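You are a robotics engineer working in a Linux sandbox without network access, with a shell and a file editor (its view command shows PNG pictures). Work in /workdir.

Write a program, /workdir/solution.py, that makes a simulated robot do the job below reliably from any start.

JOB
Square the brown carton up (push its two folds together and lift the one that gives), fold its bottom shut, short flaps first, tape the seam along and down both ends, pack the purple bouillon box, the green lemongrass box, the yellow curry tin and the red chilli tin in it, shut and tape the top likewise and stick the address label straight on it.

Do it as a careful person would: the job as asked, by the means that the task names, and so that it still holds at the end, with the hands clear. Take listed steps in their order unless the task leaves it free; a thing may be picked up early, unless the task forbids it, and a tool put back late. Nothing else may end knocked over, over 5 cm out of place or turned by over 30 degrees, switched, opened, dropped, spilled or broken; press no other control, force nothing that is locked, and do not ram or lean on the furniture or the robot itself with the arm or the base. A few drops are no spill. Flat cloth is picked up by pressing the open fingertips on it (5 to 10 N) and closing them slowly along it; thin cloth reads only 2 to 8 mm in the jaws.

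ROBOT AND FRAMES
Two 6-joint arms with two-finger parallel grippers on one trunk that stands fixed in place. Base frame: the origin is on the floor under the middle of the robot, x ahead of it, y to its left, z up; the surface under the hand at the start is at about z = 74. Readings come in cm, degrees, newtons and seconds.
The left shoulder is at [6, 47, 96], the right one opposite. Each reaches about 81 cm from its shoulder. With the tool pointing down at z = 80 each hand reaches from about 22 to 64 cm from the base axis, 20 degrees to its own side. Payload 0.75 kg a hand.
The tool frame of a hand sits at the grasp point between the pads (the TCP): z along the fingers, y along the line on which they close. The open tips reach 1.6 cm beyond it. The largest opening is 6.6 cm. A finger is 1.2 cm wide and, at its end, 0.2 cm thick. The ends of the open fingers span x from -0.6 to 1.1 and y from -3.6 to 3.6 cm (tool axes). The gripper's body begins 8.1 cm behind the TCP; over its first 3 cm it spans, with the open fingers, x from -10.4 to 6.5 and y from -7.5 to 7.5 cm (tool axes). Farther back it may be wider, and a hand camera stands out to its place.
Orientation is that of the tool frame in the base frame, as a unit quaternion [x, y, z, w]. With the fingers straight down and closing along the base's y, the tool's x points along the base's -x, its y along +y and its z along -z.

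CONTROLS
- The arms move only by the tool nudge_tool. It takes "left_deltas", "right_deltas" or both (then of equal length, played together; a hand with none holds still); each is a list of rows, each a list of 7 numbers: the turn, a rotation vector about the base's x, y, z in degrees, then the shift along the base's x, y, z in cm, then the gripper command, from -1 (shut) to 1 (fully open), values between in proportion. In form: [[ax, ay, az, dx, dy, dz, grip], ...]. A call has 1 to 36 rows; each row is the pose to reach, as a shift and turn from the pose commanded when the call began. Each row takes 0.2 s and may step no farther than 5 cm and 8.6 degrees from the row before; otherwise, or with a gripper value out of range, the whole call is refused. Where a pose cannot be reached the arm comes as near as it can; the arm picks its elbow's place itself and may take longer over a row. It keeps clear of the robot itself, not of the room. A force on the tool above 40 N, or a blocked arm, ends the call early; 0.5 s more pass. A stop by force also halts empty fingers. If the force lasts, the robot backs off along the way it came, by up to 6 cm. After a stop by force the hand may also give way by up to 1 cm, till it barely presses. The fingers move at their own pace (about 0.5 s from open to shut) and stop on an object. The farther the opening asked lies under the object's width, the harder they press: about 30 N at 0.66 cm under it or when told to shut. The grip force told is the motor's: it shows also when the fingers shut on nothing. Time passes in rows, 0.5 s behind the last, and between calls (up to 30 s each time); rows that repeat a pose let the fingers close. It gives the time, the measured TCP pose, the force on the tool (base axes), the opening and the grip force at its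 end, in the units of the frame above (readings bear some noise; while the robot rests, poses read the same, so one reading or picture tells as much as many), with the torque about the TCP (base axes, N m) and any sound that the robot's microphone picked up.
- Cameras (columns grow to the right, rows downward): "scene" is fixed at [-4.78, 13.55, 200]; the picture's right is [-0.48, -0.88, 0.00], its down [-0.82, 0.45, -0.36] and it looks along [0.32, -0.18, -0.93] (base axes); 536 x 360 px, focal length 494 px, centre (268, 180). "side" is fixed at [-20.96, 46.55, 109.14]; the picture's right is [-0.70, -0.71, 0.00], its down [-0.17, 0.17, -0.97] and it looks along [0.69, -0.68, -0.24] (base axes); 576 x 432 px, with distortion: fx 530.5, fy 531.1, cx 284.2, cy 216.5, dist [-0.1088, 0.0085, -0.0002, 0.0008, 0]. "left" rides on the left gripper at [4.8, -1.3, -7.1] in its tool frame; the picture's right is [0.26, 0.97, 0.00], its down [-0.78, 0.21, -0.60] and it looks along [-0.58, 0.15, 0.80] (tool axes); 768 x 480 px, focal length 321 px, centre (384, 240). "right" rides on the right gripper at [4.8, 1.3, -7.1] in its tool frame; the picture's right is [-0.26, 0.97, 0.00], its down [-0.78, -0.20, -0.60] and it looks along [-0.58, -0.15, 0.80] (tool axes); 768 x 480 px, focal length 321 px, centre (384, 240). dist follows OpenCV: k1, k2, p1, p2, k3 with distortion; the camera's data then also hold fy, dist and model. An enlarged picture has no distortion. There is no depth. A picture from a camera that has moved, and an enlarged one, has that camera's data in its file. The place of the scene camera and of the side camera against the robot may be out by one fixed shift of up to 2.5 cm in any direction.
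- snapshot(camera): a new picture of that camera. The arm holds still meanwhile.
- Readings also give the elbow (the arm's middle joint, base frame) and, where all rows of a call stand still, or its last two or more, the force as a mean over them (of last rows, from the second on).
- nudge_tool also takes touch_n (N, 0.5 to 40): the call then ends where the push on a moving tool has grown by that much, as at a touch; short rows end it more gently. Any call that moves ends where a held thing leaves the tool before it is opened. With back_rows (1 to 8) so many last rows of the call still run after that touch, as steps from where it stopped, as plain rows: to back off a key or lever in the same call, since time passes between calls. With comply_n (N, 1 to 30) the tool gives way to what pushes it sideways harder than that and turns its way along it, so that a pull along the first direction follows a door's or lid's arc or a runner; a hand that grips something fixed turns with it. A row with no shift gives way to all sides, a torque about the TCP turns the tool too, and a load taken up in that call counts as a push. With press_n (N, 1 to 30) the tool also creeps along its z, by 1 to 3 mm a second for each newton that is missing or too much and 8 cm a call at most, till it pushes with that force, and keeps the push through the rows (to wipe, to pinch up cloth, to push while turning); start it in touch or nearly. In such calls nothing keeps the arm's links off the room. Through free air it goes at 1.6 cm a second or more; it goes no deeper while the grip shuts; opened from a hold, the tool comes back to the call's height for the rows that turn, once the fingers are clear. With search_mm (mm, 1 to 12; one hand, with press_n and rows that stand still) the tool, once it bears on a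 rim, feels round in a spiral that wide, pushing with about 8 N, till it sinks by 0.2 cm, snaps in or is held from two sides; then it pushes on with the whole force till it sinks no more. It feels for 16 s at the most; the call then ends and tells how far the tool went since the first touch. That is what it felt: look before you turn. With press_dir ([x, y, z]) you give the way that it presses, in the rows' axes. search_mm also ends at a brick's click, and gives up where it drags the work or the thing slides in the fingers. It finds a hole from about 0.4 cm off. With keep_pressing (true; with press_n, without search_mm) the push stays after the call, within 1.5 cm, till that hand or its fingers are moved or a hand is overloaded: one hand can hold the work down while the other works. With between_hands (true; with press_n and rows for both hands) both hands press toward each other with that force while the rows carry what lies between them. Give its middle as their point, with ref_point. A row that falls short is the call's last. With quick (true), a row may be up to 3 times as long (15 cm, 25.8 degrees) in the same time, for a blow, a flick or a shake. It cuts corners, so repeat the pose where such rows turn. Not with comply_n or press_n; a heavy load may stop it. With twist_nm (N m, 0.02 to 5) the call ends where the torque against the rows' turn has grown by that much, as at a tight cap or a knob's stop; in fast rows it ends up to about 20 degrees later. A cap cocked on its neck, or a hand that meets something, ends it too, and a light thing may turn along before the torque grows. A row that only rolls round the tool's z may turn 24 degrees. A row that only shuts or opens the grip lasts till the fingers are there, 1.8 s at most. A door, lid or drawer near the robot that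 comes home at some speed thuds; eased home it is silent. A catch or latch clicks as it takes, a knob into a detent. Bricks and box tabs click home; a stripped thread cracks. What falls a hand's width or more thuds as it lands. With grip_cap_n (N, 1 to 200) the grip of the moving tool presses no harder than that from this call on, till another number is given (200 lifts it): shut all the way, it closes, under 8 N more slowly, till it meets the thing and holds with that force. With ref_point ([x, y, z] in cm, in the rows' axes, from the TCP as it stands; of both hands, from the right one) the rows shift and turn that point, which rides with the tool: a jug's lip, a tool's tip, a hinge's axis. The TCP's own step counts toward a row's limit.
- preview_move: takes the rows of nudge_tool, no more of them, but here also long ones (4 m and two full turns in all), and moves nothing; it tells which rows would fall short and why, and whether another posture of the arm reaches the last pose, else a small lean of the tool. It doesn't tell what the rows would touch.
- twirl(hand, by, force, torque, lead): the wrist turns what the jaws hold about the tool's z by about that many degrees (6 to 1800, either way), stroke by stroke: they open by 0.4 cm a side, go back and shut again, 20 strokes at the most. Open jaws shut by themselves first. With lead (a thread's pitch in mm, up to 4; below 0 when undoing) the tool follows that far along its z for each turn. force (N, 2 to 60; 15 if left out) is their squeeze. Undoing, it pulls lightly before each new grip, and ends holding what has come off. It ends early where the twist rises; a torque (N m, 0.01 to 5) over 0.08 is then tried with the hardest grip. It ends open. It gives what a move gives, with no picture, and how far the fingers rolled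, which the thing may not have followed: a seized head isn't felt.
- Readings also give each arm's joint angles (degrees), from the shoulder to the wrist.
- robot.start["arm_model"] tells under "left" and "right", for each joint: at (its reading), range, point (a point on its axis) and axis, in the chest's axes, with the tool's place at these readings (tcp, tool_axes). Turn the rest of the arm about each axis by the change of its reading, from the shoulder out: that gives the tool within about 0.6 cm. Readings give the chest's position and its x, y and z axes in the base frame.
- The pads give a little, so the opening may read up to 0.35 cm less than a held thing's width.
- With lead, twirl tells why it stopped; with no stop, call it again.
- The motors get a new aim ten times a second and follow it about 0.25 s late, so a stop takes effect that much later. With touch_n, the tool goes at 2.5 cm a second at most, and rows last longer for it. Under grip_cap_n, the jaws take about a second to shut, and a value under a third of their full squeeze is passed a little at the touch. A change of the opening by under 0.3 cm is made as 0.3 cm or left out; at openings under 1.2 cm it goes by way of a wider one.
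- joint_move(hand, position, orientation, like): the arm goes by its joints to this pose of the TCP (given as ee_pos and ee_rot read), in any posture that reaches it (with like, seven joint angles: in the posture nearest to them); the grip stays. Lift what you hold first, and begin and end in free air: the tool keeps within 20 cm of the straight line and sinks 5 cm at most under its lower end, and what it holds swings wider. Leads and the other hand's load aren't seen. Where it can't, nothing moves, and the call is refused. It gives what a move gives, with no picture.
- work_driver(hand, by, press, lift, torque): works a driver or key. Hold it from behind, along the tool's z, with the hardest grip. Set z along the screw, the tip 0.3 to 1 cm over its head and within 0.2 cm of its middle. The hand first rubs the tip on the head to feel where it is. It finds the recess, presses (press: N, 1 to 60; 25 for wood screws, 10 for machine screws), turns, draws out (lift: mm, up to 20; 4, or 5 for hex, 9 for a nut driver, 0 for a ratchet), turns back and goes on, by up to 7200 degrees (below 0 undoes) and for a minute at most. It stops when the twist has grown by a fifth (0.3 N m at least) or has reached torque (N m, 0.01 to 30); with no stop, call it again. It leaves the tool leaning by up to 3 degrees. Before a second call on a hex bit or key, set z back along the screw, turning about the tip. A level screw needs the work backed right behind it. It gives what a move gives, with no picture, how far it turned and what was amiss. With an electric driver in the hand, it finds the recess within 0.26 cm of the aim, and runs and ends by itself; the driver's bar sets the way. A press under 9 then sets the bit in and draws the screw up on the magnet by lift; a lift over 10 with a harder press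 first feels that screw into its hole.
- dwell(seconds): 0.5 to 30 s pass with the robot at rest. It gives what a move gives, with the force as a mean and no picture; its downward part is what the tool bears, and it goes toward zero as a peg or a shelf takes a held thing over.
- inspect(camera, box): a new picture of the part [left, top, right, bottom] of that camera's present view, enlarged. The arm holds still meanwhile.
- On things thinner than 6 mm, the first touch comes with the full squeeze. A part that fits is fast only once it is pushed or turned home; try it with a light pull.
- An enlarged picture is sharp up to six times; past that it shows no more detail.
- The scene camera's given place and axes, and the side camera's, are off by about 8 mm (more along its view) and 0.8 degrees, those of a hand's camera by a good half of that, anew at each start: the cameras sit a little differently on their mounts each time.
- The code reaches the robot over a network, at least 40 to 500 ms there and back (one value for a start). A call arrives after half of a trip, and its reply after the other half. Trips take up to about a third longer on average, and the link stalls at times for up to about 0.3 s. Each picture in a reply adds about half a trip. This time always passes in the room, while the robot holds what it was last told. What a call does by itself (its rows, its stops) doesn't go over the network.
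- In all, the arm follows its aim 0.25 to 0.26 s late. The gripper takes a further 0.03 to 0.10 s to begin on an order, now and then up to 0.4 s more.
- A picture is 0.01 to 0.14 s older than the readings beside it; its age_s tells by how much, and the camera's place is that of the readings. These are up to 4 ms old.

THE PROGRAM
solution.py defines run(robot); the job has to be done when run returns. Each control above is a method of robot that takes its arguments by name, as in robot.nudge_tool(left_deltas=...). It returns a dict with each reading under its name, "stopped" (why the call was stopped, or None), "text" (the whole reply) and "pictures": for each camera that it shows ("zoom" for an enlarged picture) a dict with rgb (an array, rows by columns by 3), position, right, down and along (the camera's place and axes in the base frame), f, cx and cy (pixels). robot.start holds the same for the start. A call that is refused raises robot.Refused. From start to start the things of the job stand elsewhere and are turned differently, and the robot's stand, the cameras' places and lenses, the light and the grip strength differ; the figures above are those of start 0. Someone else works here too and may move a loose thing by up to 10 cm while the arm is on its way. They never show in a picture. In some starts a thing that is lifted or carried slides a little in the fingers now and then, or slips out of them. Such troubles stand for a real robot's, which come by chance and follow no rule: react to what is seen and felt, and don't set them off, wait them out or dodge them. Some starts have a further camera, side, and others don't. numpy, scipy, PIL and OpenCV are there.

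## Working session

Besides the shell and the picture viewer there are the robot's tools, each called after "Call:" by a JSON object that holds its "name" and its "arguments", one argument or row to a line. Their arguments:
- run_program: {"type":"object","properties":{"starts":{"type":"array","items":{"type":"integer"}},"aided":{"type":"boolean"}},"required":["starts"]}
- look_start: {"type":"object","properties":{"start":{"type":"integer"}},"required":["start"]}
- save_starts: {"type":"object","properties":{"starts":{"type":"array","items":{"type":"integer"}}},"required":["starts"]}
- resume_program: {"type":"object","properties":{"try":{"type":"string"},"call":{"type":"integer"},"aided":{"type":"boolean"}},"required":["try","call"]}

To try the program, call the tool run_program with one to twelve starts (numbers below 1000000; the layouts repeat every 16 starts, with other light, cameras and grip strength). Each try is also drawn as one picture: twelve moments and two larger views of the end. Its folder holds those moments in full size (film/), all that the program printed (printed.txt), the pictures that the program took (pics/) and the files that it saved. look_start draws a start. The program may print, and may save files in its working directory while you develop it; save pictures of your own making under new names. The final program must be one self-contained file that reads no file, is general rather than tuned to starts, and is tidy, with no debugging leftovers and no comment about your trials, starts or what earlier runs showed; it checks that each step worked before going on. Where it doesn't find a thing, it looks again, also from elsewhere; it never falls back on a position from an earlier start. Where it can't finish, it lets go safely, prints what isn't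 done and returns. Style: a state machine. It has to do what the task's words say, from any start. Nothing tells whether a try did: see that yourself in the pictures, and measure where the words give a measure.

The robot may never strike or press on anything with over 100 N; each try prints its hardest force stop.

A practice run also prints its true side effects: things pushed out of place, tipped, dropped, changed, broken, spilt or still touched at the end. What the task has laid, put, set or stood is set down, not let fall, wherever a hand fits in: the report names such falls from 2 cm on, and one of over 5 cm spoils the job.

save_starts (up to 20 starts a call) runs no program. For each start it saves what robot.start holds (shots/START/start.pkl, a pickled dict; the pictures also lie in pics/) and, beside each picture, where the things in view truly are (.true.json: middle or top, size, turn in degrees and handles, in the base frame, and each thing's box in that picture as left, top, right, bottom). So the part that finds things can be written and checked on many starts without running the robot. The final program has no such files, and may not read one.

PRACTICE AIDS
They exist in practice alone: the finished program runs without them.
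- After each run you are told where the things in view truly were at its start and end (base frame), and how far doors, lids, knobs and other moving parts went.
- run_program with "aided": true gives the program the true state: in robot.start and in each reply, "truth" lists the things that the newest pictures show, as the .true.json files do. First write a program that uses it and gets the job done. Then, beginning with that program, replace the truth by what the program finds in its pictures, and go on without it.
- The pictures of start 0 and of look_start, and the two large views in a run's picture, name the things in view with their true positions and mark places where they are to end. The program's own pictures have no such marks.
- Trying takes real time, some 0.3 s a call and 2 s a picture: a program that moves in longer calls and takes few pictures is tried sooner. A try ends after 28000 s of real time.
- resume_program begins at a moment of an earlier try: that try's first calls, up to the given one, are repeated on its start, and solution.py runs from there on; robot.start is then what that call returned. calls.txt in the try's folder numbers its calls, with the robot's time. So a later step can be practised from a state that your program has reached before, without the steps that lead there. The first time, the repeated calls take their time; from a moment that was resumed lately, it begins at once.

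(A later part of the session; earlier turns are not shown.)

Call:
{"name": "run_program", "arguments": {
  "starts": [120,121,122,123,124,125,126,127,128,129,130,131],
  "aided": true
}}

```text
start 120: the program ran to its end; ended at 977 s after 698 calls; force stops 0; side effects: none; picture: runs/141_start120/film.png
truly, at the start (base frame, cm): purple bouillon box middle [36.5, 14.4, 75.6], turned 177.0 degrees; brown carton inside top [38.8, -3.4, 81.8], turned -76.0 degrees; green lemongrass box middle [39.8, 23.9, 75.7], turned 159.0 degrees; yellow curry tin middle [52.4, 16.5, 75.9], turned -108.0 degrees; red chilli tin middle [52.5, 27.1, 75.8], turned 156.0 degrees; address label middle [62.8, 21.5, 81.5], turned -105.0 degrees; brown carton back bottom flap middle [38.0, -19.0, 75.1], turned to 0.0 degrees (shut 90.0, open 0.0); brown carton back wall middle [46.6, -17.0, 75.1], turned to 178.0 degrees (shut 90.0, open 0.0); brown carton right bottom flap middle [39.2, -22.4, 74.4], turned to -0.0 degrees (shut 90.0, open 0.0); brown carton front bottom flap middle [34.5, -4.5, 74.2], turned to 0.0 degrees (shut 90.0, open 0.0); black pepper shaker middle [43.4, 46.5, 76.8], turned -90.0 degrees; brown carton right wall middle [47.5, -20.4, 74.4], turned to 2.0 degrees (shut 90.0, open 0.0); blue toothpick holder middle [36.2, 43.5, 76.9], turned -90.0 degrees; brown carton left bottom flap middle [34.1, -1.0, 74.8], turned to 0.0 degrees (shut 90.0, open 0.0); brown carton left wall middle [42.3, 1.0, 74.8], turned to 2.0 degrees (shut 90.0, open 0.0); brown carton back top flap middle [55.3, -14.9, 75.1], turned to 0.0 degrees (shut 90.0, open 0.0)
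truly, at the end (base frame, cm): brown carton middle [46.2, -8.7, 79.2], turned -44.0 degrees; purple bouillon box middle [43.6, -11.7, 76.3], turned -47.0 degrees; brown carton inside top [40.9, -14.2, 74.8], turned -44.0 degrees; green lemongrass box middle [38.4, -16.9, 76.4], turned -45.0 degrees; yellow curry tin middle [44.0, -11.0, 79.8], turned 159.0 degrees; red chilli tin middle [38.5, -16.7, 79.9], turned -122.0 degrees; address label middle [43.7, -12.2, 84.5], turned -134.0 degrees; green dip pot middle [36.2, 67.2, 75.8], turned -90.0 degrees; yellow dip pot middle [36.2, 58.5, 75.8], turned -90.0 degrees; thumb nut middle [39.1, -62.5, 74.6], turned -90.0 degrees; wooden leg middle [46.1, -58.8, 78.0], turned -90.0 degrees; broth cup lid middle [43.4, 63.0, 75.4], turned -90.0 degrees; thumb nut middle [39.1, -56.9, 74.6], turned -90.0 degrees; white salt shaker middle [43.4, 54.0, 76.8], turned -90.0 degrees; wooden leg middle [46.1, -53.2, 78.0], turned -90.0 degrees; small sherry glass middle [36.2, 50.5, 76.8], turned -90.0 degrees
truly, parts that move: brown carton back bottom flap turns from 90 (shut) to 0 (open) degrees: 0 at the start, -27.7 to 90.4 on the way, 90 at the end; brown carton back wall turns from 90 (shut) to 0 (open) degrees: 178 at the start, 45 to 178 on the way, 92.5 at the end; brown carton right bottom flap turns from 90 (shut) to 0 (open) degrees: -0 at the start, -0.1 to 158.7 on the way, 89.7 at the end; brown carton front bottom flap turns from 90 (shut) to 0 (open) degrees: 0 at the start, -2 to 90.4 on the way, 90 at the end; brown carton right wall turns from 90 (shut) to 0 (open) degrees: 2 at the start, 2 to 89 on the way, 87.5 at the end; brown carton left bottom flap turns from 90 (shut) to 0 (open) degrees: 0 at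 the start, 0 to 150.8 on the way, 89.7 at the end; brown carton left wall turns from 90 (shut) to 0 (open) degrees: 2 at the start, 2 to 135 on the way, 87.5 at the end; brown carton back top flap turns from 90 (shut) to 0 (open) degrees: 0 at the start, -54 to 90.5 on the way, 90.3 at the end
The carton is packed, taped and labelled.

start 121: the program ran to its end; ended at 1531 s after 971 calls; force stops 2, the hardest at 40 N; side effects: none; picture: runs/141_start121/film.png
truly, at the start (base frame, cm): brown carton middle [48.3, -12.5, 74.2], turned -102.0 degrees; purple bouillon box middle [27.0, -9.3, 75.6], turned -124.0 degrees; brown carton inside top [43.9, -11.6, 81.8], turned -102.0 degrees; green lemongrass box middle [29.4, 8.9, 75.7], turned 153.0 degrees; yellow curry tin middle [44.8, 7.2, 75.9], turned -115.0 degrees; red chilli tin middle [36.9, 17.5, 75.8], turned 82.0 degrees; address label middle [56.7, 9.0, 81.5], turned -103.0 degrees; brown carton back bottom flap middle [36.5, -25.3, 75.1], turned to 0.0 degrees (shut 90.0, open 0.0); brown carton front bottom flap middle [39.6, -10.6, 74.2], turned to 0.0 degrees (shut 90.0, open 0.0); brown carton right bottom flap middle [36.1, -28.8, 74.4], turned to -0.0 degrees (shut 90.0, open 0.0); brown carton back wall middle [45.2, -27.2, 75.1], turned to 178.0 degrees (shut 90.0, open 0.0); brown carton left bottom flap middle [40.7, -7.3, 74.8], turned to 0.0 degrees (shut 90.0, open 0.0); brown carton left wall middle [49.0, -9.1, 74.8], turned to 2.0 degrees (shut 90.0, open 0.0); brown carton back top flap middle [53.9, -29.0, 75.1], turned to 0.0 degrees (shut 90.0, open 0.0); brown carton front top flap middle [57.0, -14.3, 74.2], turned to 0.0 degrees (shut 90.0,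 open 0.0); brown carton left top flap middle [57.3, -10.8, 74.8], turned to 0.0 degrees (shut 90.0, open 0.0)
truly, at the end (base frame, cm): brown carton middle [48.5, -9.0, 79.2], turned -46.0 degrees; purple bouillon box middle [45.3, -10.9, 76.3], turned -41.0 degrees; brown carton inside top [42.9, -14.3, 74.8], turned -46.0 degrees; green lemongrass box middle [40.3, -16.4, 76.4], turned 133.0 degrees; yellow curry tin middle [45.8, -10.3, 79.8], turned 61.0 degrees; red chilli tin middle [40.6, -16.1, 79.9], turned -29.0 degrees; address label middle [56.7, 9.0, 81.5], turned -103.0 degrees; wooden leg middle [36.1, -68.2, 78.0], turned -90.0 degrees; wooden leg middle [36.1, -73.8, 78.0], turned -90.0 degrees; wooden leg middle [36.1, -79.4, 78.0], turned -90.0 degrees; thumb nut middle [29.1, -66.3, 74.6], turned -90.0 degrees; thumb nut middle [29.1, -71.9, 74.6], turned -90.0 degrees; wooden leg middle [36.1, -85.0, 78.0], turned -90.0 degrees; thumb nut middle [29.1, -77.5, 74.6], turned -90.0 degrees; snuffer lid middle [27.1, -85.4, 75.1], turned -90.0 degrees; steel drip dish middle [49.6, -68.5, 75.0], turned -90.0 degrees
truly, parts that move: brown carton back bottom flap turns from 90 (shut) to 0 (open) degrees: 0 at the start, -27.4 to 90.5 on the way, 90 at the end; brown carton front bottom flap turns from 90 (shut) to 0 (open) degrees: 0 at the start, -1.3 to 90.4 on the way, 90 at the end; brown carton right bottom flap turns from 90 (shut) to 0 (open) degrees: -0 at the start, -0.1 to 158.6 on the way, 89.8 at the end; brown carton back wall turns from 90 (shut) to 0 (open) degrees: 178 at the start, 45 to 178 on the way, 92.5 at the end; brown carton left bottom flap turns from 90 (shut) to 0 (open) degrees: 0 at the start, 0 to 153.9 on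 the way, 89.7 at the end; brown carton left wall turns from 90 (shut) to 0 (open) degrees: 2 at the start, 2 to 135 on the way, 87.5 at the end; brown carton back top flap turns from 90 (shut) to 0 (open) degrees: 0 at the start, -53.3 to 90.4 on the way, 90.4 at the end; brown carton front top flap turns from 90 (shut) to 0 (open) degrees: 0 at the start, -52.1 to 90.5 on the way, 90.4 at the end
pack: the green lemongrass box is not where it was
tape: stopped in row 3 (right hand): the force on the tool passed its limit at 40 N (the readings are from after the stop); the commanded pose is now the measured one
while letting go: stopped in row 3 (right hand): the force on the tool passed its limit at 40 N (the readings are from after the stop); the commanded pose is now the measured one
find_gun: no way to get at the fallen gun
find_gun: no way to get at the fallen gun
find_gun: no way to get at the fallen gun
find_gun: no way to get at the fallen gun
hold_shut: the long flaps are not shut
hold_shut: the long flaps are not shut
hold_shut: the long flaps are not shut
hold_shut: the long flaps are not shut
fetch_gun: did not find the tape gun
fetch_gun: did not find the tape gun
fetch_gun: did not find the tape gun
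fetch_gun: did not find the tape gun
fetch_gun: did not find the tape gun
fetch_gun: did not find the tape gun
Not done: tape its top, stick the label on, put the gun back.

start 122: the program ran to its end; ended at 1219 s after 749 calls; force stops 0; side effects: none; picture: runs/141_start122/film.png
truly, at the start (base frame, cm): purple bouillon box middle [28.0, 6.3, 75.6], turned -37.0 degrees; brown carton inside top [28.8, -19.2, 81.8], turned -61.0 degrees; green lemongrass box middle [30.4, 16.5, 75.7], turned 3.0 degrees; yellow curry tin middle [50.6, 1.6, 75.9], turned 10.0 degrees; red chilli tin middle [39.7, 4.4, 75.8], turned 39.0 degrees; address label middle [57.0, 13.5, 81.5], turned -88.0 degrees; brown carton back wall middle [39.9, -30.2, 75.1], turned to 178.0 degrees (shut 90.0, open 0.0); brown carton left wall middle [31.0, -13.9, 74.8], turned to 2.0 degrees (shut 90.0, open 0.0); green dip pot middle [26.2, 52.2, 75.8], turned -90.0 degrees; brown carton back top flap middle [47.7, -25.9, 75.1], turned to 0.0 degrees (shut 90.0, open 0.0); brown carton front top flap middle [40.5, -12.8, 74.2], turned to 0.0 degrees (shut 90.0, open 0.0); brown carton back bottom flap middle [32.1, -34.4, 75.1], turned to 0.0 degrees (shut 90.0, open 0.0); brown carton front bottom flap middle [24.9, -21.3, 74.2], turned to 0.0 degrees (shut 90.0, open 0.0); brown carton left top flap middle [38.5, -9.9, 74.8], turned to 0.0 degrees (shut 90.0, open 0.0); brown carton left bottom flap middle [23.6, -18.0, 74.8], turned to 0.0 degrees (shut 90.0, open 0.0); brown carton right wall middle [41.6, -33.3, 74.4], turned to 2.0 degrees (shut 90.0, open 0.0)
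truly, at the end (base frame, cm): brown carton middle [46.7, -7.9, 79.2], turned -41.0 degrees; purple bouillon box middle [45.3, -10.9, 76.3], turned -46.0 degrees; brown carton inside top [41.7, -13.7, 74.8], turned -41.0 degrees; green lemongrass box middle [40.2, -16.6, 76.4], turned -41.0 degrees; yellow curry tin middle [45.3, -10.3, 79.8], turned 91.0 degrees; red chilli tin middle [40.0, -17.1, 79.9], turned 2.0 degrees; address label middle [43.9, -11.6, 84.5], turned -130.0 degrees; wooden leg middle [36.1, -79.4, 78.0], turned -90.0 degrees; wooden leg middle [36.1, -85.0, 78.0], turned -90.0 degrees; green dip pot middle [26.2, 52.2, 75.8], turned -90.0 degrees; red tape gun middle [39.7, -51.2, 76.9], turned 10.0 degrees; snuffer lid middle [27.1, -85.4, 75.1], turned -90.0 degrees; steel drip dish middle [49.6, -68.5, 75.0], turned -90.0 degrees; broth cup lid middle [33.4, 48.0, 75.4], turned -90.0 degrees; thumb nut middle [35.6, -90.7, 74.6], turned -90.0 degrees; black support ring middle [50.1, -84.5, 74.5], turned -90.0 degrees
truly, parts that move: brown carton back wall turns from 90 (shut) to 0 (open) degrees: 178 at the start, 45 to 178 on the way, 92.5 at the end; brown carton left wall turns from 90 (shut) to 0 (open) degrees: 2 at the start, 2 to 135 on the way, 87.5 at the end; brown carton back top flap turns from 90 (shut) to 0 (open) degrees: 0 at the start, -53.8 to 90.5 on the way, 90.4 at the end; brown carton front top flap turns from 90 (shut) to 0 (open) degrees: 0 at the start, -52.9 to 90.4 on the way, 90.4 at the end; brown carton back bottom flap turns from 90 (shut) to 0 (open) degrees: 0 at the start, -28.7 to 90.4 on the way, 90 at the end; brown carton front bottom flap turns from 90 (shut) to 0 (open) degrees: 0 at the start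, 0 to 90.4 on the way, 90 at the end; brown carton left top flap turns from 90 (shut) to 0 (open) degrees: 0 at the start, 0 to 155.2 on the way, 92.5 at the end; brown carton left bottom flap turns from 90 (shut) to 0 (open) degrees: 0 at the start, 0 to 154.5 on the way, 89.7 at the end
pack: stopped in row 4 (right hand): the held thing left the tool; the commanded pose is now the measured one
while letting go: lost the red chilli tin
The carton is packed, taped and labelled.

start 123: the program ran to its end; ended at 1086 s after 828 calls; force stops 3, the hardest at 51 N; side effects: none; picture: runs/141_start123/film.png
truly, at the start (base frame, cm): brown carton middle [36.9, -10.5, 74.2], turned -75.0 degrees; purple bouillon box middle [36.1, 9.2, 75.6], turned -2.0 degrees; brown carton inside top [32.5, -11.6, 81.8], turned -75.0 degrees; green lemongrass box middle [32.8, 19.5, 75.7], turned -74.0 degrees; yellow curry tin middle [52.4, 10.1, 75.9], turned -25.0 degrees; red chilli tin middle [51.6, 21.8, 75.8], turned 17.0 degrees; address label middle [63.4, 15.3, 81.5], turned -101.0 degrees; brown carton left bottom flap middle [27.8, -9.2, 74.8], turned to 0.0 degrees (shut 90.0, open 0.0); brown carton front bottom flap middle [28.3, -12.7, 74.2], turned to 0.0 degrees (shut 90.0, open 0.0); brown carton left wall middle [36.0, -7.1, 74.8], turned to 2.0 degrees (shut 90.0, open 0.0); brown carton back bottom flap middle [32.1, -27.2, 75.1], turned to 0.0 degrees (shut 90.0, open 0.0); brown carton back wall middle [40.7, -25.0, 75.1], turned to 178.0 degrees (shut 90.0, open 0.0); brown carton left top flap middle [44.2, -4.9, 74.8], turned to 0.0 degrees (shut 90.0, open 0.0); brown carton front top flap middle [45.5, -8.2, 74.2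], turned to 0.0 degrees (shut 90.0, open 0.0); brown carton right bottom flap middle [33.3, -30.5, 74.4], turned to -0.0 degrees (shut 90.0, open 0.0); brown carton right wall middle [41.6, -28.4, 74.4], turned to 2.0 degrees (shut 90.0, open 0.0)
truly, at the end (base frame, cm): brown carton middle [47.9, -6.1, 79.2], turned -40.0 degrees; purple bouillon box middle [45.5, -8.7, 76.3], turned 148.0 degrees; brown carton inside top [42.9, -12.0, 74.8], turned -40.0 degrees; green lemongrass box middle [40.9, -14.5, 76.4], turned -40.0 degrees; yellow curry tin middle [45.9, -8.1, 79.8], turned 71.0 degrees; red chilli tin middle [40.8, -14.8, 79.9], turned 101.0 degrees; address label middle [45.3, -9.7, 84.5], turned -130.0 degrees; wooden leg middle [41.1, -68.8, 78.0], turned -90.0 degrees; wooden leg middle [41.1, -74.4, 78.0], turned -90.0 degrees; wooden leg middle [41.1, -63.2, 78.0], turned -90.0 degrees; wooden leg middle [41.1, -80.0, 78.0], turned -90.0 degrees; thumb nut middle [34.1, -66.9, 74.6], turned -90.0 degrees; thumb nut middle [34.1, -72.5, 74.6], turned -90.0 degrees; thumb nut middle [34.1, -61.3, 74.6], turned -90.0 degrees; green dip pot middle [31.2, 57.2, 75.8], turned -90.0 degrees; broth cup lid middle [38.4, 53.0, 75.4], turned -90.0 degrees
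truly, parts that move: brown carton left bottom flap turns from 90 (shut) to 0 (open) degrees: 0 at the start, 0 to 154.2 on the way, 89.7 at the end; brown carton front bottom flap turns from 90 (shut) to 0 (open) degrees: 0 at the start, -0.2 to 90.4 on the way, 90 at the end; brown carton left wall turns from 90 (shut) to 0 (open) degrees: 2 at the start, 2 to 135 on the way, 87.5 at the end; brown carton back bottom flap turns from 90 (shut) to 0 (open) degrees: 0 at the start, -27.8 to 90.5 on the way, 90 at the end; brown carton back wall turns from 90 (shut) to 0 (open) degrees: 178 at the start, 45 to 178 on the way, 92.5 at the end; brown carton left top flap turns from 90 (shut) to 0 (open) degrees: 0 at the start, 0 to 152.9 on the way, 91.5 at the end; brown carton front top flap turns from 90 (shut) to 0 (open) degrees: 0 at the start, -52.6 to 90.4 on the way, 90.4 at the end; brown carton right bottom flap turns from 90 (shut) to 0 (open) degrees: -0 at the start, -0.3 to 159.1 on the way, 89.7 at the end
stand_up: stopped in row 6 (right hand): the force on the tool passed its limit at 51 N (the readings are from after the stop); the commanded pose is now the measured one
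stand_up: stopped in row 6 (right hand): the force on the tool passed its limit at 48 N (the readings are from after the stop); the commanded pose is now the measured one
stand_up: stopped in row 6 (right hand): the force on the tool passed its limit at 50 N (the readings are from after the stop); the commanded pose is now the measured one
The carton is packed, taped and labelled.

start 124: the program ran to its end; ended at 1107 s after 829 calls; force stops 0; side effects: none; picture: runs/141_start124/film.png
truly, at the start (base frame, cm): brown carton middle [44.7, -16.9, 74.2], turned -100.0 degrees; purple bouillon box middle [27.9, 3.5, 75.6], turned -11.0 degrees; brown carton inside top [40.3, -16.2, 81.8], turned -100.0 degrees; green lemongrass box middle [28.2, 14.9, 75.7], turned -58.0 degrees; yellow curry tin middle [42.8, 2.9, 75.9], turned -108.0 degrees; red chilli tin middle [41.8, 12.6, 75.8], turned 168.0 degrees; address label middle [52.9, 11.5, 81.5], turned -93.0 degrees; brown carton front bottom flap middle [35.9, -15.5, 74.2], turned to 0.0 degrees (shut 90.0, open 0.0); brown carton back bottom flap middle [33.4, -30.3, 75.1], turned to 0.0 degrees (shut 90.0, open 0.0); brown carton left bottom flap middle [36.9, -12.1, 74.8], turned to 0.0 degrees (shut 90.0, open 0.0); brown carton back wall middle [42.2, -31.7, 75.1], turned to 178.0 degrees (shut 90.0, open 0.0); brown carton left wall middle [45.2, -13.5, 74.8], turned to 2.0 degrees (shut 90.0, open 0.0); brown carton front top flap middle [53.4, -18.4, 74.2], turned to 0.0 degrees (shut 90.0, open 0.0); brown carton left top flap middle [53.6, -14.9, 74.8], turned to 0.0 degrees (shut 90.0, open 0.0); brown carton back top flap middle [50.9, -33.2, 75.1], turned to 0.0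 degrees (shut 90.0, open 0.0); blue toothpick holder middle [26.2, 28.5, 76.9], turned -90.0 degrees
truly, at the end (base frame, cm): brown carton middle [45.9, -7.7, 79.2], turned -44.0 degrees; purple bouillon box middle [43.5, -11.3, 76.3], turned -39.0 degrees; brown carton inside top [40.6, -13.2, 74.8], turned -44.0 degrees; green lemongrass box middle [38.0, -16.0, 76.4], turned -44.0 degrees; yellow curry tin middle [43.8, -9.8, 79.8], turned 67.0 degrees; red chilli tin middle [38.9, -16.3, 79.9], turned 63.0 degrees; address label middle [43.2, -11.4, 84.5], turned -133.0 degrees; wooden leg middle [36.1, -68.2, 78.0], turned -90.0 degrees; wooden leg middle [36.1, -73.8, 78.0], turned -90.0 degrees; wooden leg middle [36.1, -79.4, 78.0], turned -90.0 degrees; thumb nut middle [29.1, -66.3, 74.6], turned -90.0 degrees; thumb nut middle [29.1, -71.9, 74.6], turned -90.0 degrees; wooden leg middle [36.1, -85.0, 78.0], turned -90.0 degrees; thumb nut middle [29.1, -77.5, 74.6], turned -90.0 degrees; green dip pot middle [26.2, 52.2, 75.8], turned -90.0 degrees; snuffer lid middle [27.1, -85.4, 75.1], turned -90.0 degrees
truly, parts that move: brown carton front bottom flap turns from 90 (shut) to 0 (open) degrees: 0 at the start, -1.2 to 90.4 on the way, 90 at the end; brown carton back bottom flap turns from 90 (shut) to 0 (open) degrees: 0 at the start, -26.8 to 90.4 on the way, 90 at the end; brown carton left bottom flap turns from 90 (shut) to 0 (open) degrees: 0 at the start, 0 to 149.9 on the way, 89.7 at the end; brown carton back wall turns from 90 (shut) to 0 (open) degrees: 178 at the start, 45 to 178 on the way, 92.5 at the end; brown carton left wall turns from 90 (shut) to 0 (open) degrees: 2 at the start, 2 to 135 on the way, 87.5 at the end;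 brown carton front top flap turns from 90 (shut) to 0 (open) degrees: 0 at the start, -53.1 to 90.4 on the way, 90.4 at the end; brown carton left top flap turns from 90 (shut) to 0 (open) degrees: 0 at the start, -0.1 to 153.5 on the way, 91.6 at the end; brown carton back top flap turns from 90 (shut) to 0 (open) degrees: 0 at the start, -53.8 to 90.4 on the way, 90.3 at the end
pack: stopped in row 4 (right hand): the held thing left the tool; the commanded pose is now the measured one
while letting go: lost the purple bouillon box
return_gun: stopped in row 30 (right hand): the held thing left the tool; the commanded pose is now the measured one
find_gun: the tape gun is not where it was
find_gun: the tape gun is not where it was
find_gun: no way to get at the fallen gun
find_gun: no way to get at the fallen gun
Not done: put the gun back.

start 125: the program ran to its end; ended at 956 s after 556 calls; force stops 0; side effects: none; picture: runs/141_start125/film.png
truly, at the start (base frame, cm): brown carton middle [42.7, -23.6, 74.2], turned -82.0 degrees; purple bouillon box middle [33.8, -0.9, 75.6], turned 157.0 degrees; brown carton inside top [38.3, -24.2, 81.8], turned -82.0 degrees; green lemongrass box middle [32.9, 10.7, 75.7], turned -48.0 degrees; yellow curry tin middle [44.5, -6.1, 75.9], turned -116.0 degrees; red chilli tin middle [52.9, 10.4, 75.8], turned -53.0 degrees; address label middle [61.4, 6.8, 81.5], turned -93.0 degrees; blue toothpick holder middle [31.2, 23.5, 76.9], turned -90.0 degrees; black pepper shaker middle [38.4, 26.5, 76.8], turned -90.0 degrees; brown carton left bottom flap middle [33.8, -21.4, 74.8], turned to 0.0 degrees (shut 90.0, open 0.0); brown carton left wall middle [42.2, -20.1, 74.8], turned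 to 2.0 degrees (shut 90.0, open 0.0); brown carton front bottom flap middle [33.9, -24.9, 74.2], turned to 0.0 degrees (shut 90.0, open 0.0); small sherry glass middle [31.2, 30.5, 76.8], turned -90.0 degrees; brown carton left top flap middle [50.6, -18.9, 74.8], turned to 0.0 degrees (shut 90.0, open 0.0); white salt shaker middle [38.4, 34.0, 76.8], turned -90.0 degrees; brown carton front top flap middle [51.5, -22.3, 74.2], turned to 0.0 degrees (shut 90.0, open 0.0)
truly, at the end (base frame, cm): brown carton middle [45.5, -8.9, 79.2], turned -44.0 degrees; purple bouillon box middle [43.9, 6.9, 75.6], turned 76.0 degrees; brown carton inside top [40.2, -14.5, 74.8], turned -44.0 degrees; green lemongrass box middle [30.2, 4.6, 75.7], turned -45.0 degrees; yellow curry tin middle [50.1, 2.5, 75.9], turned -37.0 degrees; red chilli tin middle [52.9, 10.4, 75.8], turned -53.0 degrees; address label middle [61.4, 6.8, 81.5], turned -93.0 degrees; wooden leg middle [41.1, -73.2, 78.0], turned -90.0 degrees; wooden leg middle [41.1, -78.8, 78.0], turned -90.0 degrees; thumb nut middle [34.1, -71.3, 74.6], turned -90.0 degrees; thumb nut middle [34.1, -76.9, 74.6], turned -90.0 degrees; wooden leg middle [41.1, -84.4, 78.0], turned -90.0 degrees; thumb nut middle [34.1, -82.5, 74.6], turned -90.0 degrees; wooden leg middle [41.1, -90.0, 78.0], turned -90.0 degrees; snuffer lid middle [32.1, -90.4, 75.1], turned -90.0 degrees; steel drip dish middle [54.6, -73.5, 75.0], turned -90.0 degrees
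truly, parts that move: brown carton left bottom flap turns from 90 (shut) to 0 (open) degrees: 0 at the start, 0 to 151.1 on the way, 91 at the end; brown carton left wall turns from 90 (shut) to 0 (open) degrees: 2 at the start, 2 to 135 on the way, 87.4 at the end; brown carton front bottom flap turns from 90 (shut) to 0 (open) degrees: 0 at the start, -1.4 to 90.4 on the way, 90.2 at the end; brown carton left top flap turns from 90 (shut) to 0 (open) degrees: 0 at the start, -0.1 to 0 on the way, -0.1 at the end; brown carton front top flap turns from 90 (shut) to 0 (open) degrees: 0 at the start, -54.1 to 9 on the way, -24.8 at the end; brown carton back bottom flap turns from 90 (shut) to 0 (open) degrees: 0 at the start, -23.4 to 90.5 on the way, 90.4 at the end; brown carton back wall turns from 90 (shut) to 0 (open) degrees: 178 at the start, 45 to 178 on the way, 92.6 at the end; brown carton right bottom flap turns from 90 (shut) to 0 (open) degrees: -0 at the start, -1 to 158 on the way, 94.7 at the end
open_top: the carton does not look as it should
pack: the green lemongrass box is not where it was
pack: the green lemongrass box is not where it was
pack: the green lemongrass box is not where it was
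pack: the green lemongrass box is not where it was
pack: the green lemongrass box is not where it was
pack: the green lemongrass box is not where it was
Not done: pack the goods, fold its top, tape its top, stick the label on.

start 126: the program ran to its end; ended at 613 s after 448 calls; force stops 0; side effects: st leg tipped; st leg tipped; st leg tipped; st leg was pushed out of place; st leg was pushed out of place; st leg was pushed out of place; picture: runs/141_start126/film.png
truly, at the start (base frame, cm): brown carton middle [45.7, -15.0, 74.2], turned -107.0 degrees; purple bouillon box middle [33.1, 17.8, 75.6], turned -164.0 degrees; brown carton inside top [41.4, -13.7, 81.8], turned -107.0 degrees; green lemongrass box middle [38.8, 5.1, 75.7], turned -9.0 degrees; yellow curry tin middle [50.1, 3.6, 75.9], turned 94.0 degrees; red chilli tin middle [54.8, 19.6, 75.8], turned -161.0 degrees; address label middle [59.1, 6.7, 81.5], turned -92.0 degrees; blue toothpick holder middle [31.2, 33.5, 76.9], turned -90.0 degrees; brown carton front bottom flap middle [37.2, -12.4, 74.2], turned to 0.0 degrees (shut 90.0, open 0.0); brown carton left bottom flap middle [38.6, -9.2, 74.8], turned to 0.0 degrees (shut 90.0, open 0.0); black pepper shaker middle [38.4, 36.5, 76.8], turned -90.0 degrees; brown carton back bottom flap middle [32.9, -26.8, 75.1], turned to 0.0 degrees (shut 90.0, open 0.0); brown carton left wall middle [46.7, -11.6, 74.8], turned to 2.0 degrees (shut 90.0, open 0.0); label feeder middle [61.7, 6.6, 77.7], turned -92.0 degrees; brown carton back wall middle [41.4, -29.3, 75.1], turned to 178.0 degrees (shut 90.0, open 0.0); small sherry glass middle [31.2, 40.5, 76.8], turned -90.0 degrees
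truly, at the end (base frame, cm): brown carton middle [32.5, -20.1, 86.6], turned -41.0 degrees; purple bouillon box middle [33.1, 17.8, 75.6], turned -164.0 degrees; brown carton inside top [37.6, -14.4, 91.1], turned -41.0 degrees; green lemongrass box middle [38.8, 5.1, 75.7], turned -9.0 degrees; yellow curry tin middle [50.4, 5.4, 75.9], turned 93.0 degrees; red chilli tin middle [54.8, 19.6, 75.8], turned -161.0 degrees; address label middle [59.1, 6.7, 81.5], turned -92.0 degrees; red tape gun middle [29.9, -75.6, 77.3], turned 142.0 degrees; wooden leg middle [40.2, -75.3, 78.0], turned -94.0 degrees; thumb nut middle [34.1, -68.8, 74.6], turned -82.0 degrees; thumb nut middle [34.1, -72.5, 74.6], turned -90.0 degrees; wooden leg middle [39.0, -67.7, 75.0], turned -24.0 degrees; thumb nut middle [34.1, -61.3, 74.6], turned -90.0 degrees; wooden leg middle [41.6, -73.1, 75.0], turned 21.0 degrees; snuffer lid middle [30.5, -83.1, 75.1], turned -90.0 degrees; wooden leg middle [42.9, -81.4, 75.0], turned -146.0 degrees
truly, parts that move: brown carton front bottom flap turns from 90 (shut) to 0 (open) degrees: 0 at the start, -1.5 to 90.3 on the way, 53.2 at the end; brown carton left bottom flap turns from 90 (shut) to 0 (open) degrees: 0 at the start, 0 to 153.4 on the way, 91 at the end; brown carton back bottom flap turns from 90 (shut) to 0 (open) degrees: 0 at the start, -28.3 to 90.4 on the way, 53.4 at the end; brown carton left wall turns from 90 (shut) to 0 (open) degrees: 2 at the start, 2 to 135 on the way, 87.4 at the end; brown carton back wall turns from 90 (shut) to 0 (open) degrees: 178 at the start, 45 to 178 on the way, 92.6 at the end; brown carton left top flap turns from 90 (shut) to 0 (open) degrees: 0 at the start, 0 to 0 on the way, -0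 at the end; brown carton front top flap turns from 90 (shut) to 0 (open) degrees: 0 at the start, 0 to 9.6 on the way, 1.4 at the end; brown carton back top flap turns from 90 (shut) to 0 (open) degrees: 0 at the start, -0.1 to 1.4 on the way, 0.5 at the end
fetch_gun: stopped in row 36 (right hand): the held thing left the tool; the commanded pose is now the measured one
while letting go: the gun has slipped from the hand
fetch_gun: did not find the tape gun
fetch_gun: did not find the tape gun
fetch_gun: did not find the tape gun
fetch_gun: did not find the tape gun
fetch_gun: did not find the tape gun
Not done: tape its bottom, pack the goods, fold its top, tape its top, stick the label on, put the gun back.

start 127: the program ran to its end; ended at 1230 s after 686 calls; force stops 0; side effects: none; picture: runs/141_start127/film.png
truly, at the start (base frame, cm): brown carton middle [45.5, -8.9, 74.2], turned -102.0 degrees; purple bouillon box middle [31.0, 7.4, 75.6], turned 2.0 degrees; brown carton inside top [41.2, -8.0, 81.8], turned -102.0 degrees; green lemongrass box middle [35.3, 17.6, 75.7], turned 170.0 degrees; yellow curry tin middle [47.6, 11.3, 75.9], turned 104.0 degrees; red chilli tin middle [47.9, 21.3, 75.8], turned 159.0 degrees; address label middle [58.3, 16.7, 81.5], turned -80.0 degrees; black pepper shaker middle [33.4, 36.5, 76.8], turned -90.0 degrees; blue toothpick holder middle [26.2, 33.5, 76.9], turned -90.0 degrees; label feeder middle [60.9, 17.1, 77.7], turned -80.0 degrees; brown carton front bottom flap middle [36.8, -7.2, 74.2], turned to 0.0 degrees (shut 90.0, open 0.0); brown carton back bottom flap middle [33.8, -21.8, 75.1], turned to 0.0 degrees (shut 90.0, open 0.0); brown carton left bottom flap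 middle [37.9, -3.8, 74.8], turned to 0.0 degrees (shut 90.0, open 0.0); small sherry glass middle [26.2, 40.5, 76.8], turned -90.0 degrees; white salt shaker middle [33.4, 44.0, 76.8], turned -90.0 degrees; brown carton right bottom flap middle [33.5, -25.4, 74.4], turned to -0.0 degrees (shut 90.0, open 0.0)
truly, at the end (base frame, cm): brown carton middle [46.9, -6.9, 79.2], turned -45.0 degrees; purple bouillon box middle [44.3, -9.5, 76.3], turned 142.0 degrees; brown carton inside top [41.4, -12.3, 74.8], turned -45.0 degrees; green lemongrass box middle [39.0, -14.7, 76.4], turned -43.0 degrees; yellow curry tin middle [44.7, -9.1, 79.8], turned -163.0 degrees; red chilli tin middle [39.3, -14.8, 79.9], turned -121.0 degrees; address label middle [44.0, -10.1, 84.5], turned -135.0 degrees; wooden leg middle [36.1, -63.2, 78.0], turned -90.0 degrees; wooden leg middle [36.1, -80.0, 78.0], turned -90.0 degrees; green dip pot middle [26.2, 57.2, 75.8], turned -90.0 degrees; broth cup lid middle [33.4, 53.0, 75.4], turned -90.0 degrees; thumb nut middle [35.6, -85.7, 74.6], turned -90.0 degrees; steel drip dish middle [49.6, -63.5, 75.0], turned -90.0 degrees; brass flame cover middle [28.1, -88.8, 74.9], turned -90.0 degrees; yellow dip pot middle [26.2, 48.5, 75.8], turned -90.0 degrees; red tape gun middle [40.6, -48.1, 76.9], turned 5.0 degrees
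truly, parts that move: brown carton front bottom flap turns from 90 (shut) to 0 (open) degrees: 0 at the start, 0 to 90.4 on the way, 90 at the end; brown carton back bottom flap turns from 90 (shut) to 0 (open) degrees: 0 at the start, -26.9 to 90.5 on the way, 90 at the end; brown carton left bottom flap turns from 90 (shut) to 0 (open) degrees: 0 at the start, 0 to 154.2 on the way, 89.7 at the end; brown carton right bottom flap turns from 90 (shut) to 0 (open) degrees: -0 at the start, -0.1 to 156.6 on the way, 89.7 at the end; brown carton left wall turns from 90 (shut) to 0 (open) degrees: 2 at the start, 2 to 135 on the way, 87.5 at the end; brown carton back wall turns from 90 (shut) to 0 (open) degrees: 178 at the start, 45 to 178 on the way, 92.5 at the end; brown carton left top flap turns from 90 (shut) to 0 (open) degrees: 0 at the start, -0.3 to 153.2 on the way, 91 at the end; brown carton front top flap turns from 90 (shut) to 0 (open) degrees: 0 at the start, -54.7 to 90.4 on the way, 90.4 at the end
The carton is packed, taped and labelled.

start 128: the program ran to its end; ended at 1370 s after 838 calls; force stops 0; side effects: none; picture: runs/141_start128/film.png
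truly, at the start (base frame, cm): brown carton middle [40.5, -16.9, 74.2], turned -94.0 degrees; purple bouillon box middle [26.2, 4.3, 75.6], turned 63.0 degrees; brown carton inside top [36.1, -16.6, 81.8], turned -94.0 degrees; green lemongrass box middle [30.8, 15.3, 75.7], turned -166.0 degrees; yellow curry tin middle [44.7, 1.9, 75.9], turned -104.0 degrees; red chilli tin middle [35.7, 1.9, 75.8], turned -130.0 degrees; address label middle [54.2, 8.5, 81.5], turned -88.0 degrees; brown carton left wall middle [40.8, -13.4, 74.8], turned to 2.0 degrees (shut 90.0, open 0.0); brown carton left bottom flap middle [32.4, -12.8, 74.8], turned to 0.0 degrees (shut 90.0, open 0.0); brown carton front bottom flap middle [31.7, -16.2, 74.2], turned to 0.0 degrees (shut 90.0, open 0.0); brown carton back wall middle [39.4, -31.9, 75.1], turned to 178.0 degrees (shut 90.0, open 0.0); brown carton left top flap middle [49.3, -14.1, 74.8], turned to 0.0 degrees (shut 90.0, open 0.0); brown carton front top flap middle [49.4, -17.6, 74.2], turned to 0.0 degrees (shut 90.0, open 0.0); brown carton back bottom flap middle [30.5, -31.2, 75.1], turned to 0.0 degrees (shut 90.0, open 0.0); brown carton right wall middle [39.1, -35.4, 74.4], turned to 2.0 degrees (shut 90.0, open 0.0); brown carton back top flap middle [48.2, -32.6, 75.1], turned to 0.0 degrees (shut 90.0, open 0.0)
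truly, at the end (base frame, cm): brown carton middle [46.7, -7.4, 79.2], turned -45.0 degrees; purple bouillon box middle [44.8, -10.1, 76.3], turned -51.0 degrees; brown carton inside top [41.2, -12.9, 74.8], turned -45.0 degrees; green lemongrass box middle [39.4, -15.0, 76.4], turned 136.0 degrees; yellow curry tin middle [44.2, -9.8, 79.8], turned -54.0 degrees; red chilli tin middle [39.1, -15.1, 79.9], turned 5.0 degrees; address label middle [44.2, -11.3, 84.5], turned -135.0 degrees; wooden leg middle [36.1, -68.2, 78.0], turned -90.0 degrees; wooden leg middle [36.1, -73.8, 78.0], turned -90.0 degrees; wooden leg middle [36.1, -79.4, 78.0], turned -90.0 degrees; thumb nut middle [29.1, -66.3, 74.6], turned -90.0 degrees; thumb nut middle [29.1, -71.9, 74.6], turned -90.0 degrees; wooden leg middle [36.1, -85.0, 78.0], turned -90.0 degrees; green dip pot middle [26.2, 52.2, 75.8], turned -90.0 degrees; steel drip dish middle [49.6, -68.5, 75.0], turned -90.0 degrees; broth cup lid middle [33.4, 48.0, 75.4], turned -90.0 degrees
truly, parts that move: brown carton left wall turns from 90 (shut) to 0 (open) degrees: 2 at the start, 2 to 135 on the way, 87.5 at the end; brown carton left bottom flap turns from 90 (shut) to 0 (open) degrees: 0 at the start, 0 to 152.4 on the way, 89.7 at the end; brown carton front bottom flap turns from 90 (shut) to 0 (open) degrees: 0 at the start, -0.9 to 90.4 on the way, 90 at the end; brown carton back wall turns from 90 (shut) to 0 (open) degrees: 178 at the start, 45 to 178 on the way, 92.5 at the end; brown carton left top flap turns from 90 (shut) to 0 (open) degrees: 0 at the start, 0 to 153.9 on the way, 92.1 at the end; brown carton front top flap turns from 90 (shut) to 0 (open) degrees: 0 at the start, -52.9 to 90.4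 on the way, 90.4 at the end; brown carton back bottom flap turns from 90 (shut) to 0 (open) degrees: 0 at the start, -26.2 to 90.5 on the way, 90 at the end; brown carton right wall turns from 90 (shut) to 0 (open) degrees: 2 at the start, 2 to 88.8 on the way, 87.5 at the end
tape: the tape does not stick to the wall
The carton is packed, taped and labelled.

start 129: the program ran to its end; ended at 1204 s after 771 calls; force stops 1, the hardest at 47 N; side effects: none; picture: runs/141_start129/film.png
truly, at the start (base frame, cm): brown carton middle [32.5, -17.5, 74.2], turned -98.0 degrees; purple bouillon box middle [30.4, 2.6, 75.6], turned 13.0 degrees; brown carton inside top [28.1, -16.9, 81.8], turned -98.0 degrees; green lemongrass box middle [33.7, 12.2, 75.7], turned -3.0 degrees; yellow curry tin middle [43.0, 2.7, 75.9], turned -91.0 degrees; red chilli tin middle [45.0, 14.2, 75.8], turned 139.0 degrees; address label middle [57.8, 9.5, 81.5], turned -85.0 degrees; blue toothpick holder middle [26.2, 28.5, 76.9], turned -90.0 degrees; brown carton left top flap middle [41.4, -15.1, 74.8], turned to 0.0 degrees (shut 90.0, open 0.0); brown carton left wall middle [33.0, -14.0, 74.8], turned to 2.0 degrees (shut 90.0, open 0.0); brown carton front top flap middle [41.3, -18.7, 74.2], turned to 0.0 degrees (shut 90.0, open 0.0); black pepper shaker middle [33.4, 31.5, 76.8], turned -90.0 degrees; brown carton back top flap middle [39.3, -33.5, 75.1], turned to 0.0 degrees (shut 90.0, open 0.0); brown carton back wall middle [30.5, -32.3, 75.1], turned to 178.0 degrees (shut 90.0, open 0.0); brown carton left bottom flap middle [24.6, -12.8, 74.8], turned to 0.0 degrees (shut 90.0, open 0.0); brown carton front bottom flap middle [23.7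, -16.2, 74.2], turned to 0.0 degrees (shut 90.0, open 0.0)
truly, at the end (base frame, cm): brown carton middle [46.3, -8.4, 79.2], turned -46.0 degrees; purple bouillon box middle [43.9, -10.5, 76.3], turned -39.0 degrees; brown carton inside top [40.8, -13.7, 74.8], turned -46.0 degrees; green lemongrass box middle [38.7, -16.3, 76.4], turned 135.0 degrees; yellow curry tin middle [43.9, -11.7, 79.8], turned -139.0 degrees; red chilli tin middle [38.6, -16.8, 79.9], turned 27.0 degrees; address label middle [43.4, -11.9, 84.5], turned -136.0 degrees; wooden leg middle [36.1, -79.4, 78.0], turned -90.0 degrees; wooden leg middle [36.1, -85.0, 78.0], turned -90.0 degrees; green dip pot middle [26.2, 52.2, 75.8], turned -90.0 degrees; steel drip dish middle [49.6, -68.5, 75.0], turned -90.0 degrees; red tape gun middle [46.6, -54.3, 76.9], turned -2.0 degrees; broth cup lid middle [33.4, 48.0, 75.4], turned -90.0 degrees; thumb nut middle [35.6, -90.7, 74.6], turned -90.0 degrees; black support ring middle [50.1, -84.5, 74.5], turned -90.0 degrees; yellow dip pot middle [26.2, 43.5, 75.8], turned -90.0 degrees
truly, parts that move: brown carton left top flap turns from 90 (shut) to 0 (open) degrees: 0 at the start, 0 to 155.2 on the way, 91.9 at the end; brown carton left wall turns from 90 (shut) to 0 (open) degrees: 2 at the start, 2 to 135 on the way, 87.5 at the end; brown carton front top flap turns from 90 (shut) to 0 (open) degrees: 0 at the start, -52.2 to 90.4 on the way, 90.4 at the end; brown carton back top flap turns from 90 (shut) to 0 (open) degrees: 0 at the start, -53.3 to 90.5 on the way, 90.4 at the end; brown carton back wall turns from 90 (shut) to 0 (open) degrees: 178 at the start, 45 to 178 on the way, 92.5 at the end; brown carton left bottom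 flap turns from 90 (shut) to 0 (open) degrees: 0 at the start, 0 to 153 on the way, 89.7 at the end; brown carton front bottom flap turns from 90 (shut) to 0 (open) degrees: 0 at the start, -1.8 to 90.4 on the way, 90 at the end; brown carton right top flap turns from 90 (shut) to 0 (open) degrees: -0 at the start, -0 to 156.8 on the way, 95.2 at the end
make_room: the yellow curry tin is not where it was
stand_up: stopped in row 8 (right hand): the force on the tool passed its limit at 47 N (the readings are from after the stop); the commanded pose is now the measured one
The carton is packed, taped and labelled.

start 130: the program ran to its end; ended at 1419 s after 848 calls; force stops 0; side effects: none; picture: runs/141_start130/film.png
truly, at the start (base frame, cm): brown carton middle [41.9, -12.9, 74.2], turned -96.0 degrees; purple bouillon box middle [27.1, 11.5, 75.6], turned -2.0 degrees; brown carton inside top [37.4, -12.4, 81.8], turned -96.0 degrees; green lemongrass box middle [29.8, 23.0, 75.7], turned 155.0 degrees; yellow curry tin middle [44.5, 10.6, 75.9], turned -79.0 degrees; red chilli tin middle [46.4, 19.6, 75.8], turned -160.0 degrees; address label middle [55.1, 8.5, 81.5], turned -84.0 degrees; brown carton left bottom flap middle [33.8, -8.4, 74.8], turned to 0.0 degrees (shut 90.0, open 0.0); brown carton front bottom flap middle [33.0, -11.9, 74.2], turned to 0.0 degrees (shut 90.0, open 0.0); brown carton back bottom flap middle [31.4, -26.8, 75.1], turned to 0.0 degrees (shut 90.0, open 0.0); blue toothpick holder middle [26.2, 33.5, 76.9], turned -90.0 degrees; brown carton left wall middle [42.3, -9.4, 74.8], turned to 2.0 degrees (shut 90.0, open 0.0); brown carton back wall middle [40.2, -27.8, 75.1], turned to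 178.0 degrees (shut 90.0, open 0.0); black pepper shaker middle [33.4, 36.5, 76.8], turned -90.0 degrees; label feeder middle [57.6, 8.7, 77.7], turned -84.0 degrees; brown carton left top flap middle [50.7, -10.3, 74.8], turned to 0.0 degrees (shut 90.0, open 0.0)
truly, at the end (base frame, cm): brown carton middle [48.8, -8.3, 79.2], turned -48.0 degrees; purple bouillon box middle [46.8, -11.1, 76.3], turned -55.0 degrees; brown carton inside top [43.1, -13.4, 74.8], turned -48.0 degrees; green lemongrass box middle [40.6, -15.7, 76.4], turned 133.0 degrees; yellow curry tin middle [46.8, -10.3, 79.8], turned -165.0 degrees; red chilli tin middle [41.0, -15.9, 79.9], turned -80.0 degrees; address label middle [46.0, -12.0, 84.5], turned -138.0 degrees; wooden leg middle [36.1, -68.8, 78.0], turned -90.0 degrees; wooden leg middle [36.1, -63.2, 78.0], turned -90.0 degrees; wooden leg middle [36.1, -80.0, 78.0], turned -90.0 degrees; thumb nut middle [29.1, -66.9, 74.6], turned -90.0 degrees; thumb nut middle [29.1, -72.5, 74.6], turned -90.0 degrees; thumb nut middle [29.1, -61.3, 74.6], turned -90.0 degrees; green dip pot middle [26.2, 57.2, 75.8], turned -90.0 degrees; snuffer lid middle [27.1, -80.4, 75.1], turned -90.0 degrees; thumb nut middle [35.6, -85.7, 74.6], turned -90.0 degrees
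truly, parts that move: brown carton left bottom flap turns from 90 (shut) to 0 (open) degrees: 0 at the start, 0 to 153.3 on the way, 89.7 at the end; brown carton front bottom flap turns from 90 (shut) to 0 (open) degrees: 0 at the start, -1.4 to 90.3 on the way, 90 at the end; brown carton back bottom flap turns from 90 (shut) to 0 (open) degrees: 0 at the start, -28.3 to 90.4 on the way, 90 at the end; brown carton left wall turns from 90 (shut) to 0 (open) degrees: 2 at the start, 2 to 135 on the way, 87.5 at the end; brown carton back wall turns from 90 (shut) to 0 (open) degrees: 178 at the start, 45 to 178 on the way, 92.5 at the end; brown carton left top flap turns from 90 (shut) to 0 (open) degrees: 0 at the start, 0 to 157.2 on the way, 95.1 at the end; brown carton front top flap turns from 90 (shut) to 0 (open) degrees: 0 at the start, -53.5 to 90.5 on the way, 90.5 at the end; brown carton back top flap turns from 90 (shut) to 0 (open) degrees: 0 at the start, -53.1 to 90.4 on the way, 90.2 at the end
short_flaps: a short flap does not stay down
check_tape: the tape does not cover the seam and both ends
The carton is packed, taped and labelled.

start 131: the program ran to its end; ended at 1170 s after 759 calls; force stops 0; side effects: none; picture: runs/141_start131/film.png
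truly, at the start (base frame, cm): brown carton middle [37.2, -6.6, 74.2], turned -88.0 degrees; purple bouillon box middle [46.4, 21.8, 75.6], turned 165.0 degrees; brown carton inside top [32.7, -6.7, 81.8], turned -88.0 degrees; green lemongrass box middle [31.7, 21.8, 75.7], turned -159.0 degrees; yellow curry tin middle [35.4, 10.9, 75.9], turned 41.0 degrees; red chilli tin middle [56.0, -1.8, 75.8], turned 156.0 degrees; address label middle [58.0, 18.8, 81.5], turned -80.0 degrees; brown carton left wall middle [37.1, -3.0, 74.8], turned to 2.0 degrees (shut 90.0, open 0.0); brown carton left bottom flap middle [28.6, -3.3, 74.8], turned to 0.0 degrees (shut 90.0, open 0.0); brown carton front bottom flap middle [28.3, -6.8, 74.2], turned to 0.0 degrees (shut 90.0, open 0.0); brown carton back wall middle [37.7, -21.5, 75.1], turned to 178.0 degrees (shut 90.0, open 0.0); brown carton back bottom flap middle [28.8, -21.8, 75.1], turned to 0.0 degrees (shut 90.0, open 0.0); brown carton left top flap middle [45.6, -2.8, 74.8], turned to 0.0 degrees (shut 90.0, open 0.0); brown carton front top flap middle [46.1, -6.3, 74.2], turned to 0.0 degrees (shut 90.0, open 0.0); brown carton right wall middle [37.8, -25.1, 74.4], turned to 2.0 degrees (shut 90.0, open 0.0); brown carton back top flap middle [46.6, -21.2, 75.1], turned to 0.0 degrees (shut 90.0, open 0.0)
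truly, at the end (base frame, cm): brown carton middle [46.5, -8.2, 79.2], turned -46.0 degrees; purple bouillon box middle [43.6, -11.1, 76.3], turned -48.0 degrees; brown carton inside top [41.0, -13.5, 74.8], turned -46.0 degrees; green lemongrass box middle [38.8, -16.7, 76.4], turned 133.0 degrees; yellow curry tin middle [43.9, -10.5, 79.8], turned 91.0 degrees; red chilli tin middle [39.0, -16.7, 79.9], turned 115.0 degrees; address label middle [42.6, -11.2, 84.5], turned -136.0 degrees; wooden leg middle [36.1, -58.2, 78.0], turned -90.0 degrees; green dip pot middle [26.2, 62.2, 75.8], turned -90.0 degrees; broth cup lid middle [33.4, 58.0, 75.4], turned -90.0 degrees; yellow dip pot middle [26.2, 53.5, 75.8], turned -90.0 degrees; thumb nut middle [29.1, -56.3, 74.6], turned -90.0 degrees; white salt shaker middle [33.4, 49.0, 76.8], turned -90.0 degrees; black support ring middle [50.1, -74.5, 74.5], turned -90.0 degrees; steel drip dish middle [49.6, -58.5, 75.0], turned -90.0 degrees; small sherry glass middle [26.2, 45.5, 76.8], turned -90.0 degrees
truly, parts that move: brown carton left wall turns from 90 (shut) to 0 (open) degrees: 2 at the start, 2 to 135 on the way, 87.5 at the end; brown carton left bottom flap turns from 90 (shut) to 0 (open) degrees: 0 at the start, 0 to 153.5 on the way, 89.7 at the end; brown carton front bottom flap turns from 90 (shut) to 0 (open) degrees: 0 at the start, -3.6 to 90.4 on the way, 90 at the end; brown carton back wall turns from 90 (shut) to 0 (open) degrees: 178 at the start, 45 to 178 on the way, 92.5 at the end; brown carton back bottom flap turns from 90 (shut) to 0 (open) degrees: 0 at the start, -32.2 to 90.5 on the way, 90 at the end; brown carton left top flap turns from 90 (shut) to 0 (open) degrees: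 0 at the start, 0 to 160 on the way, 95.7 at the end; brown carton front top flap turns from 90 (shut) to 0 (open) degrees: 0 at the start, -52.9 to 90.5 on the way, 90.5 at the end; brown carton right wall turns from 90 (shut) to 0 (open) degrees: 2 at the start, 2 to 89 on the way, 87.5 at the end
short_flaps: a short flap does not stay down
The carton is packed, taped and labelled.
```

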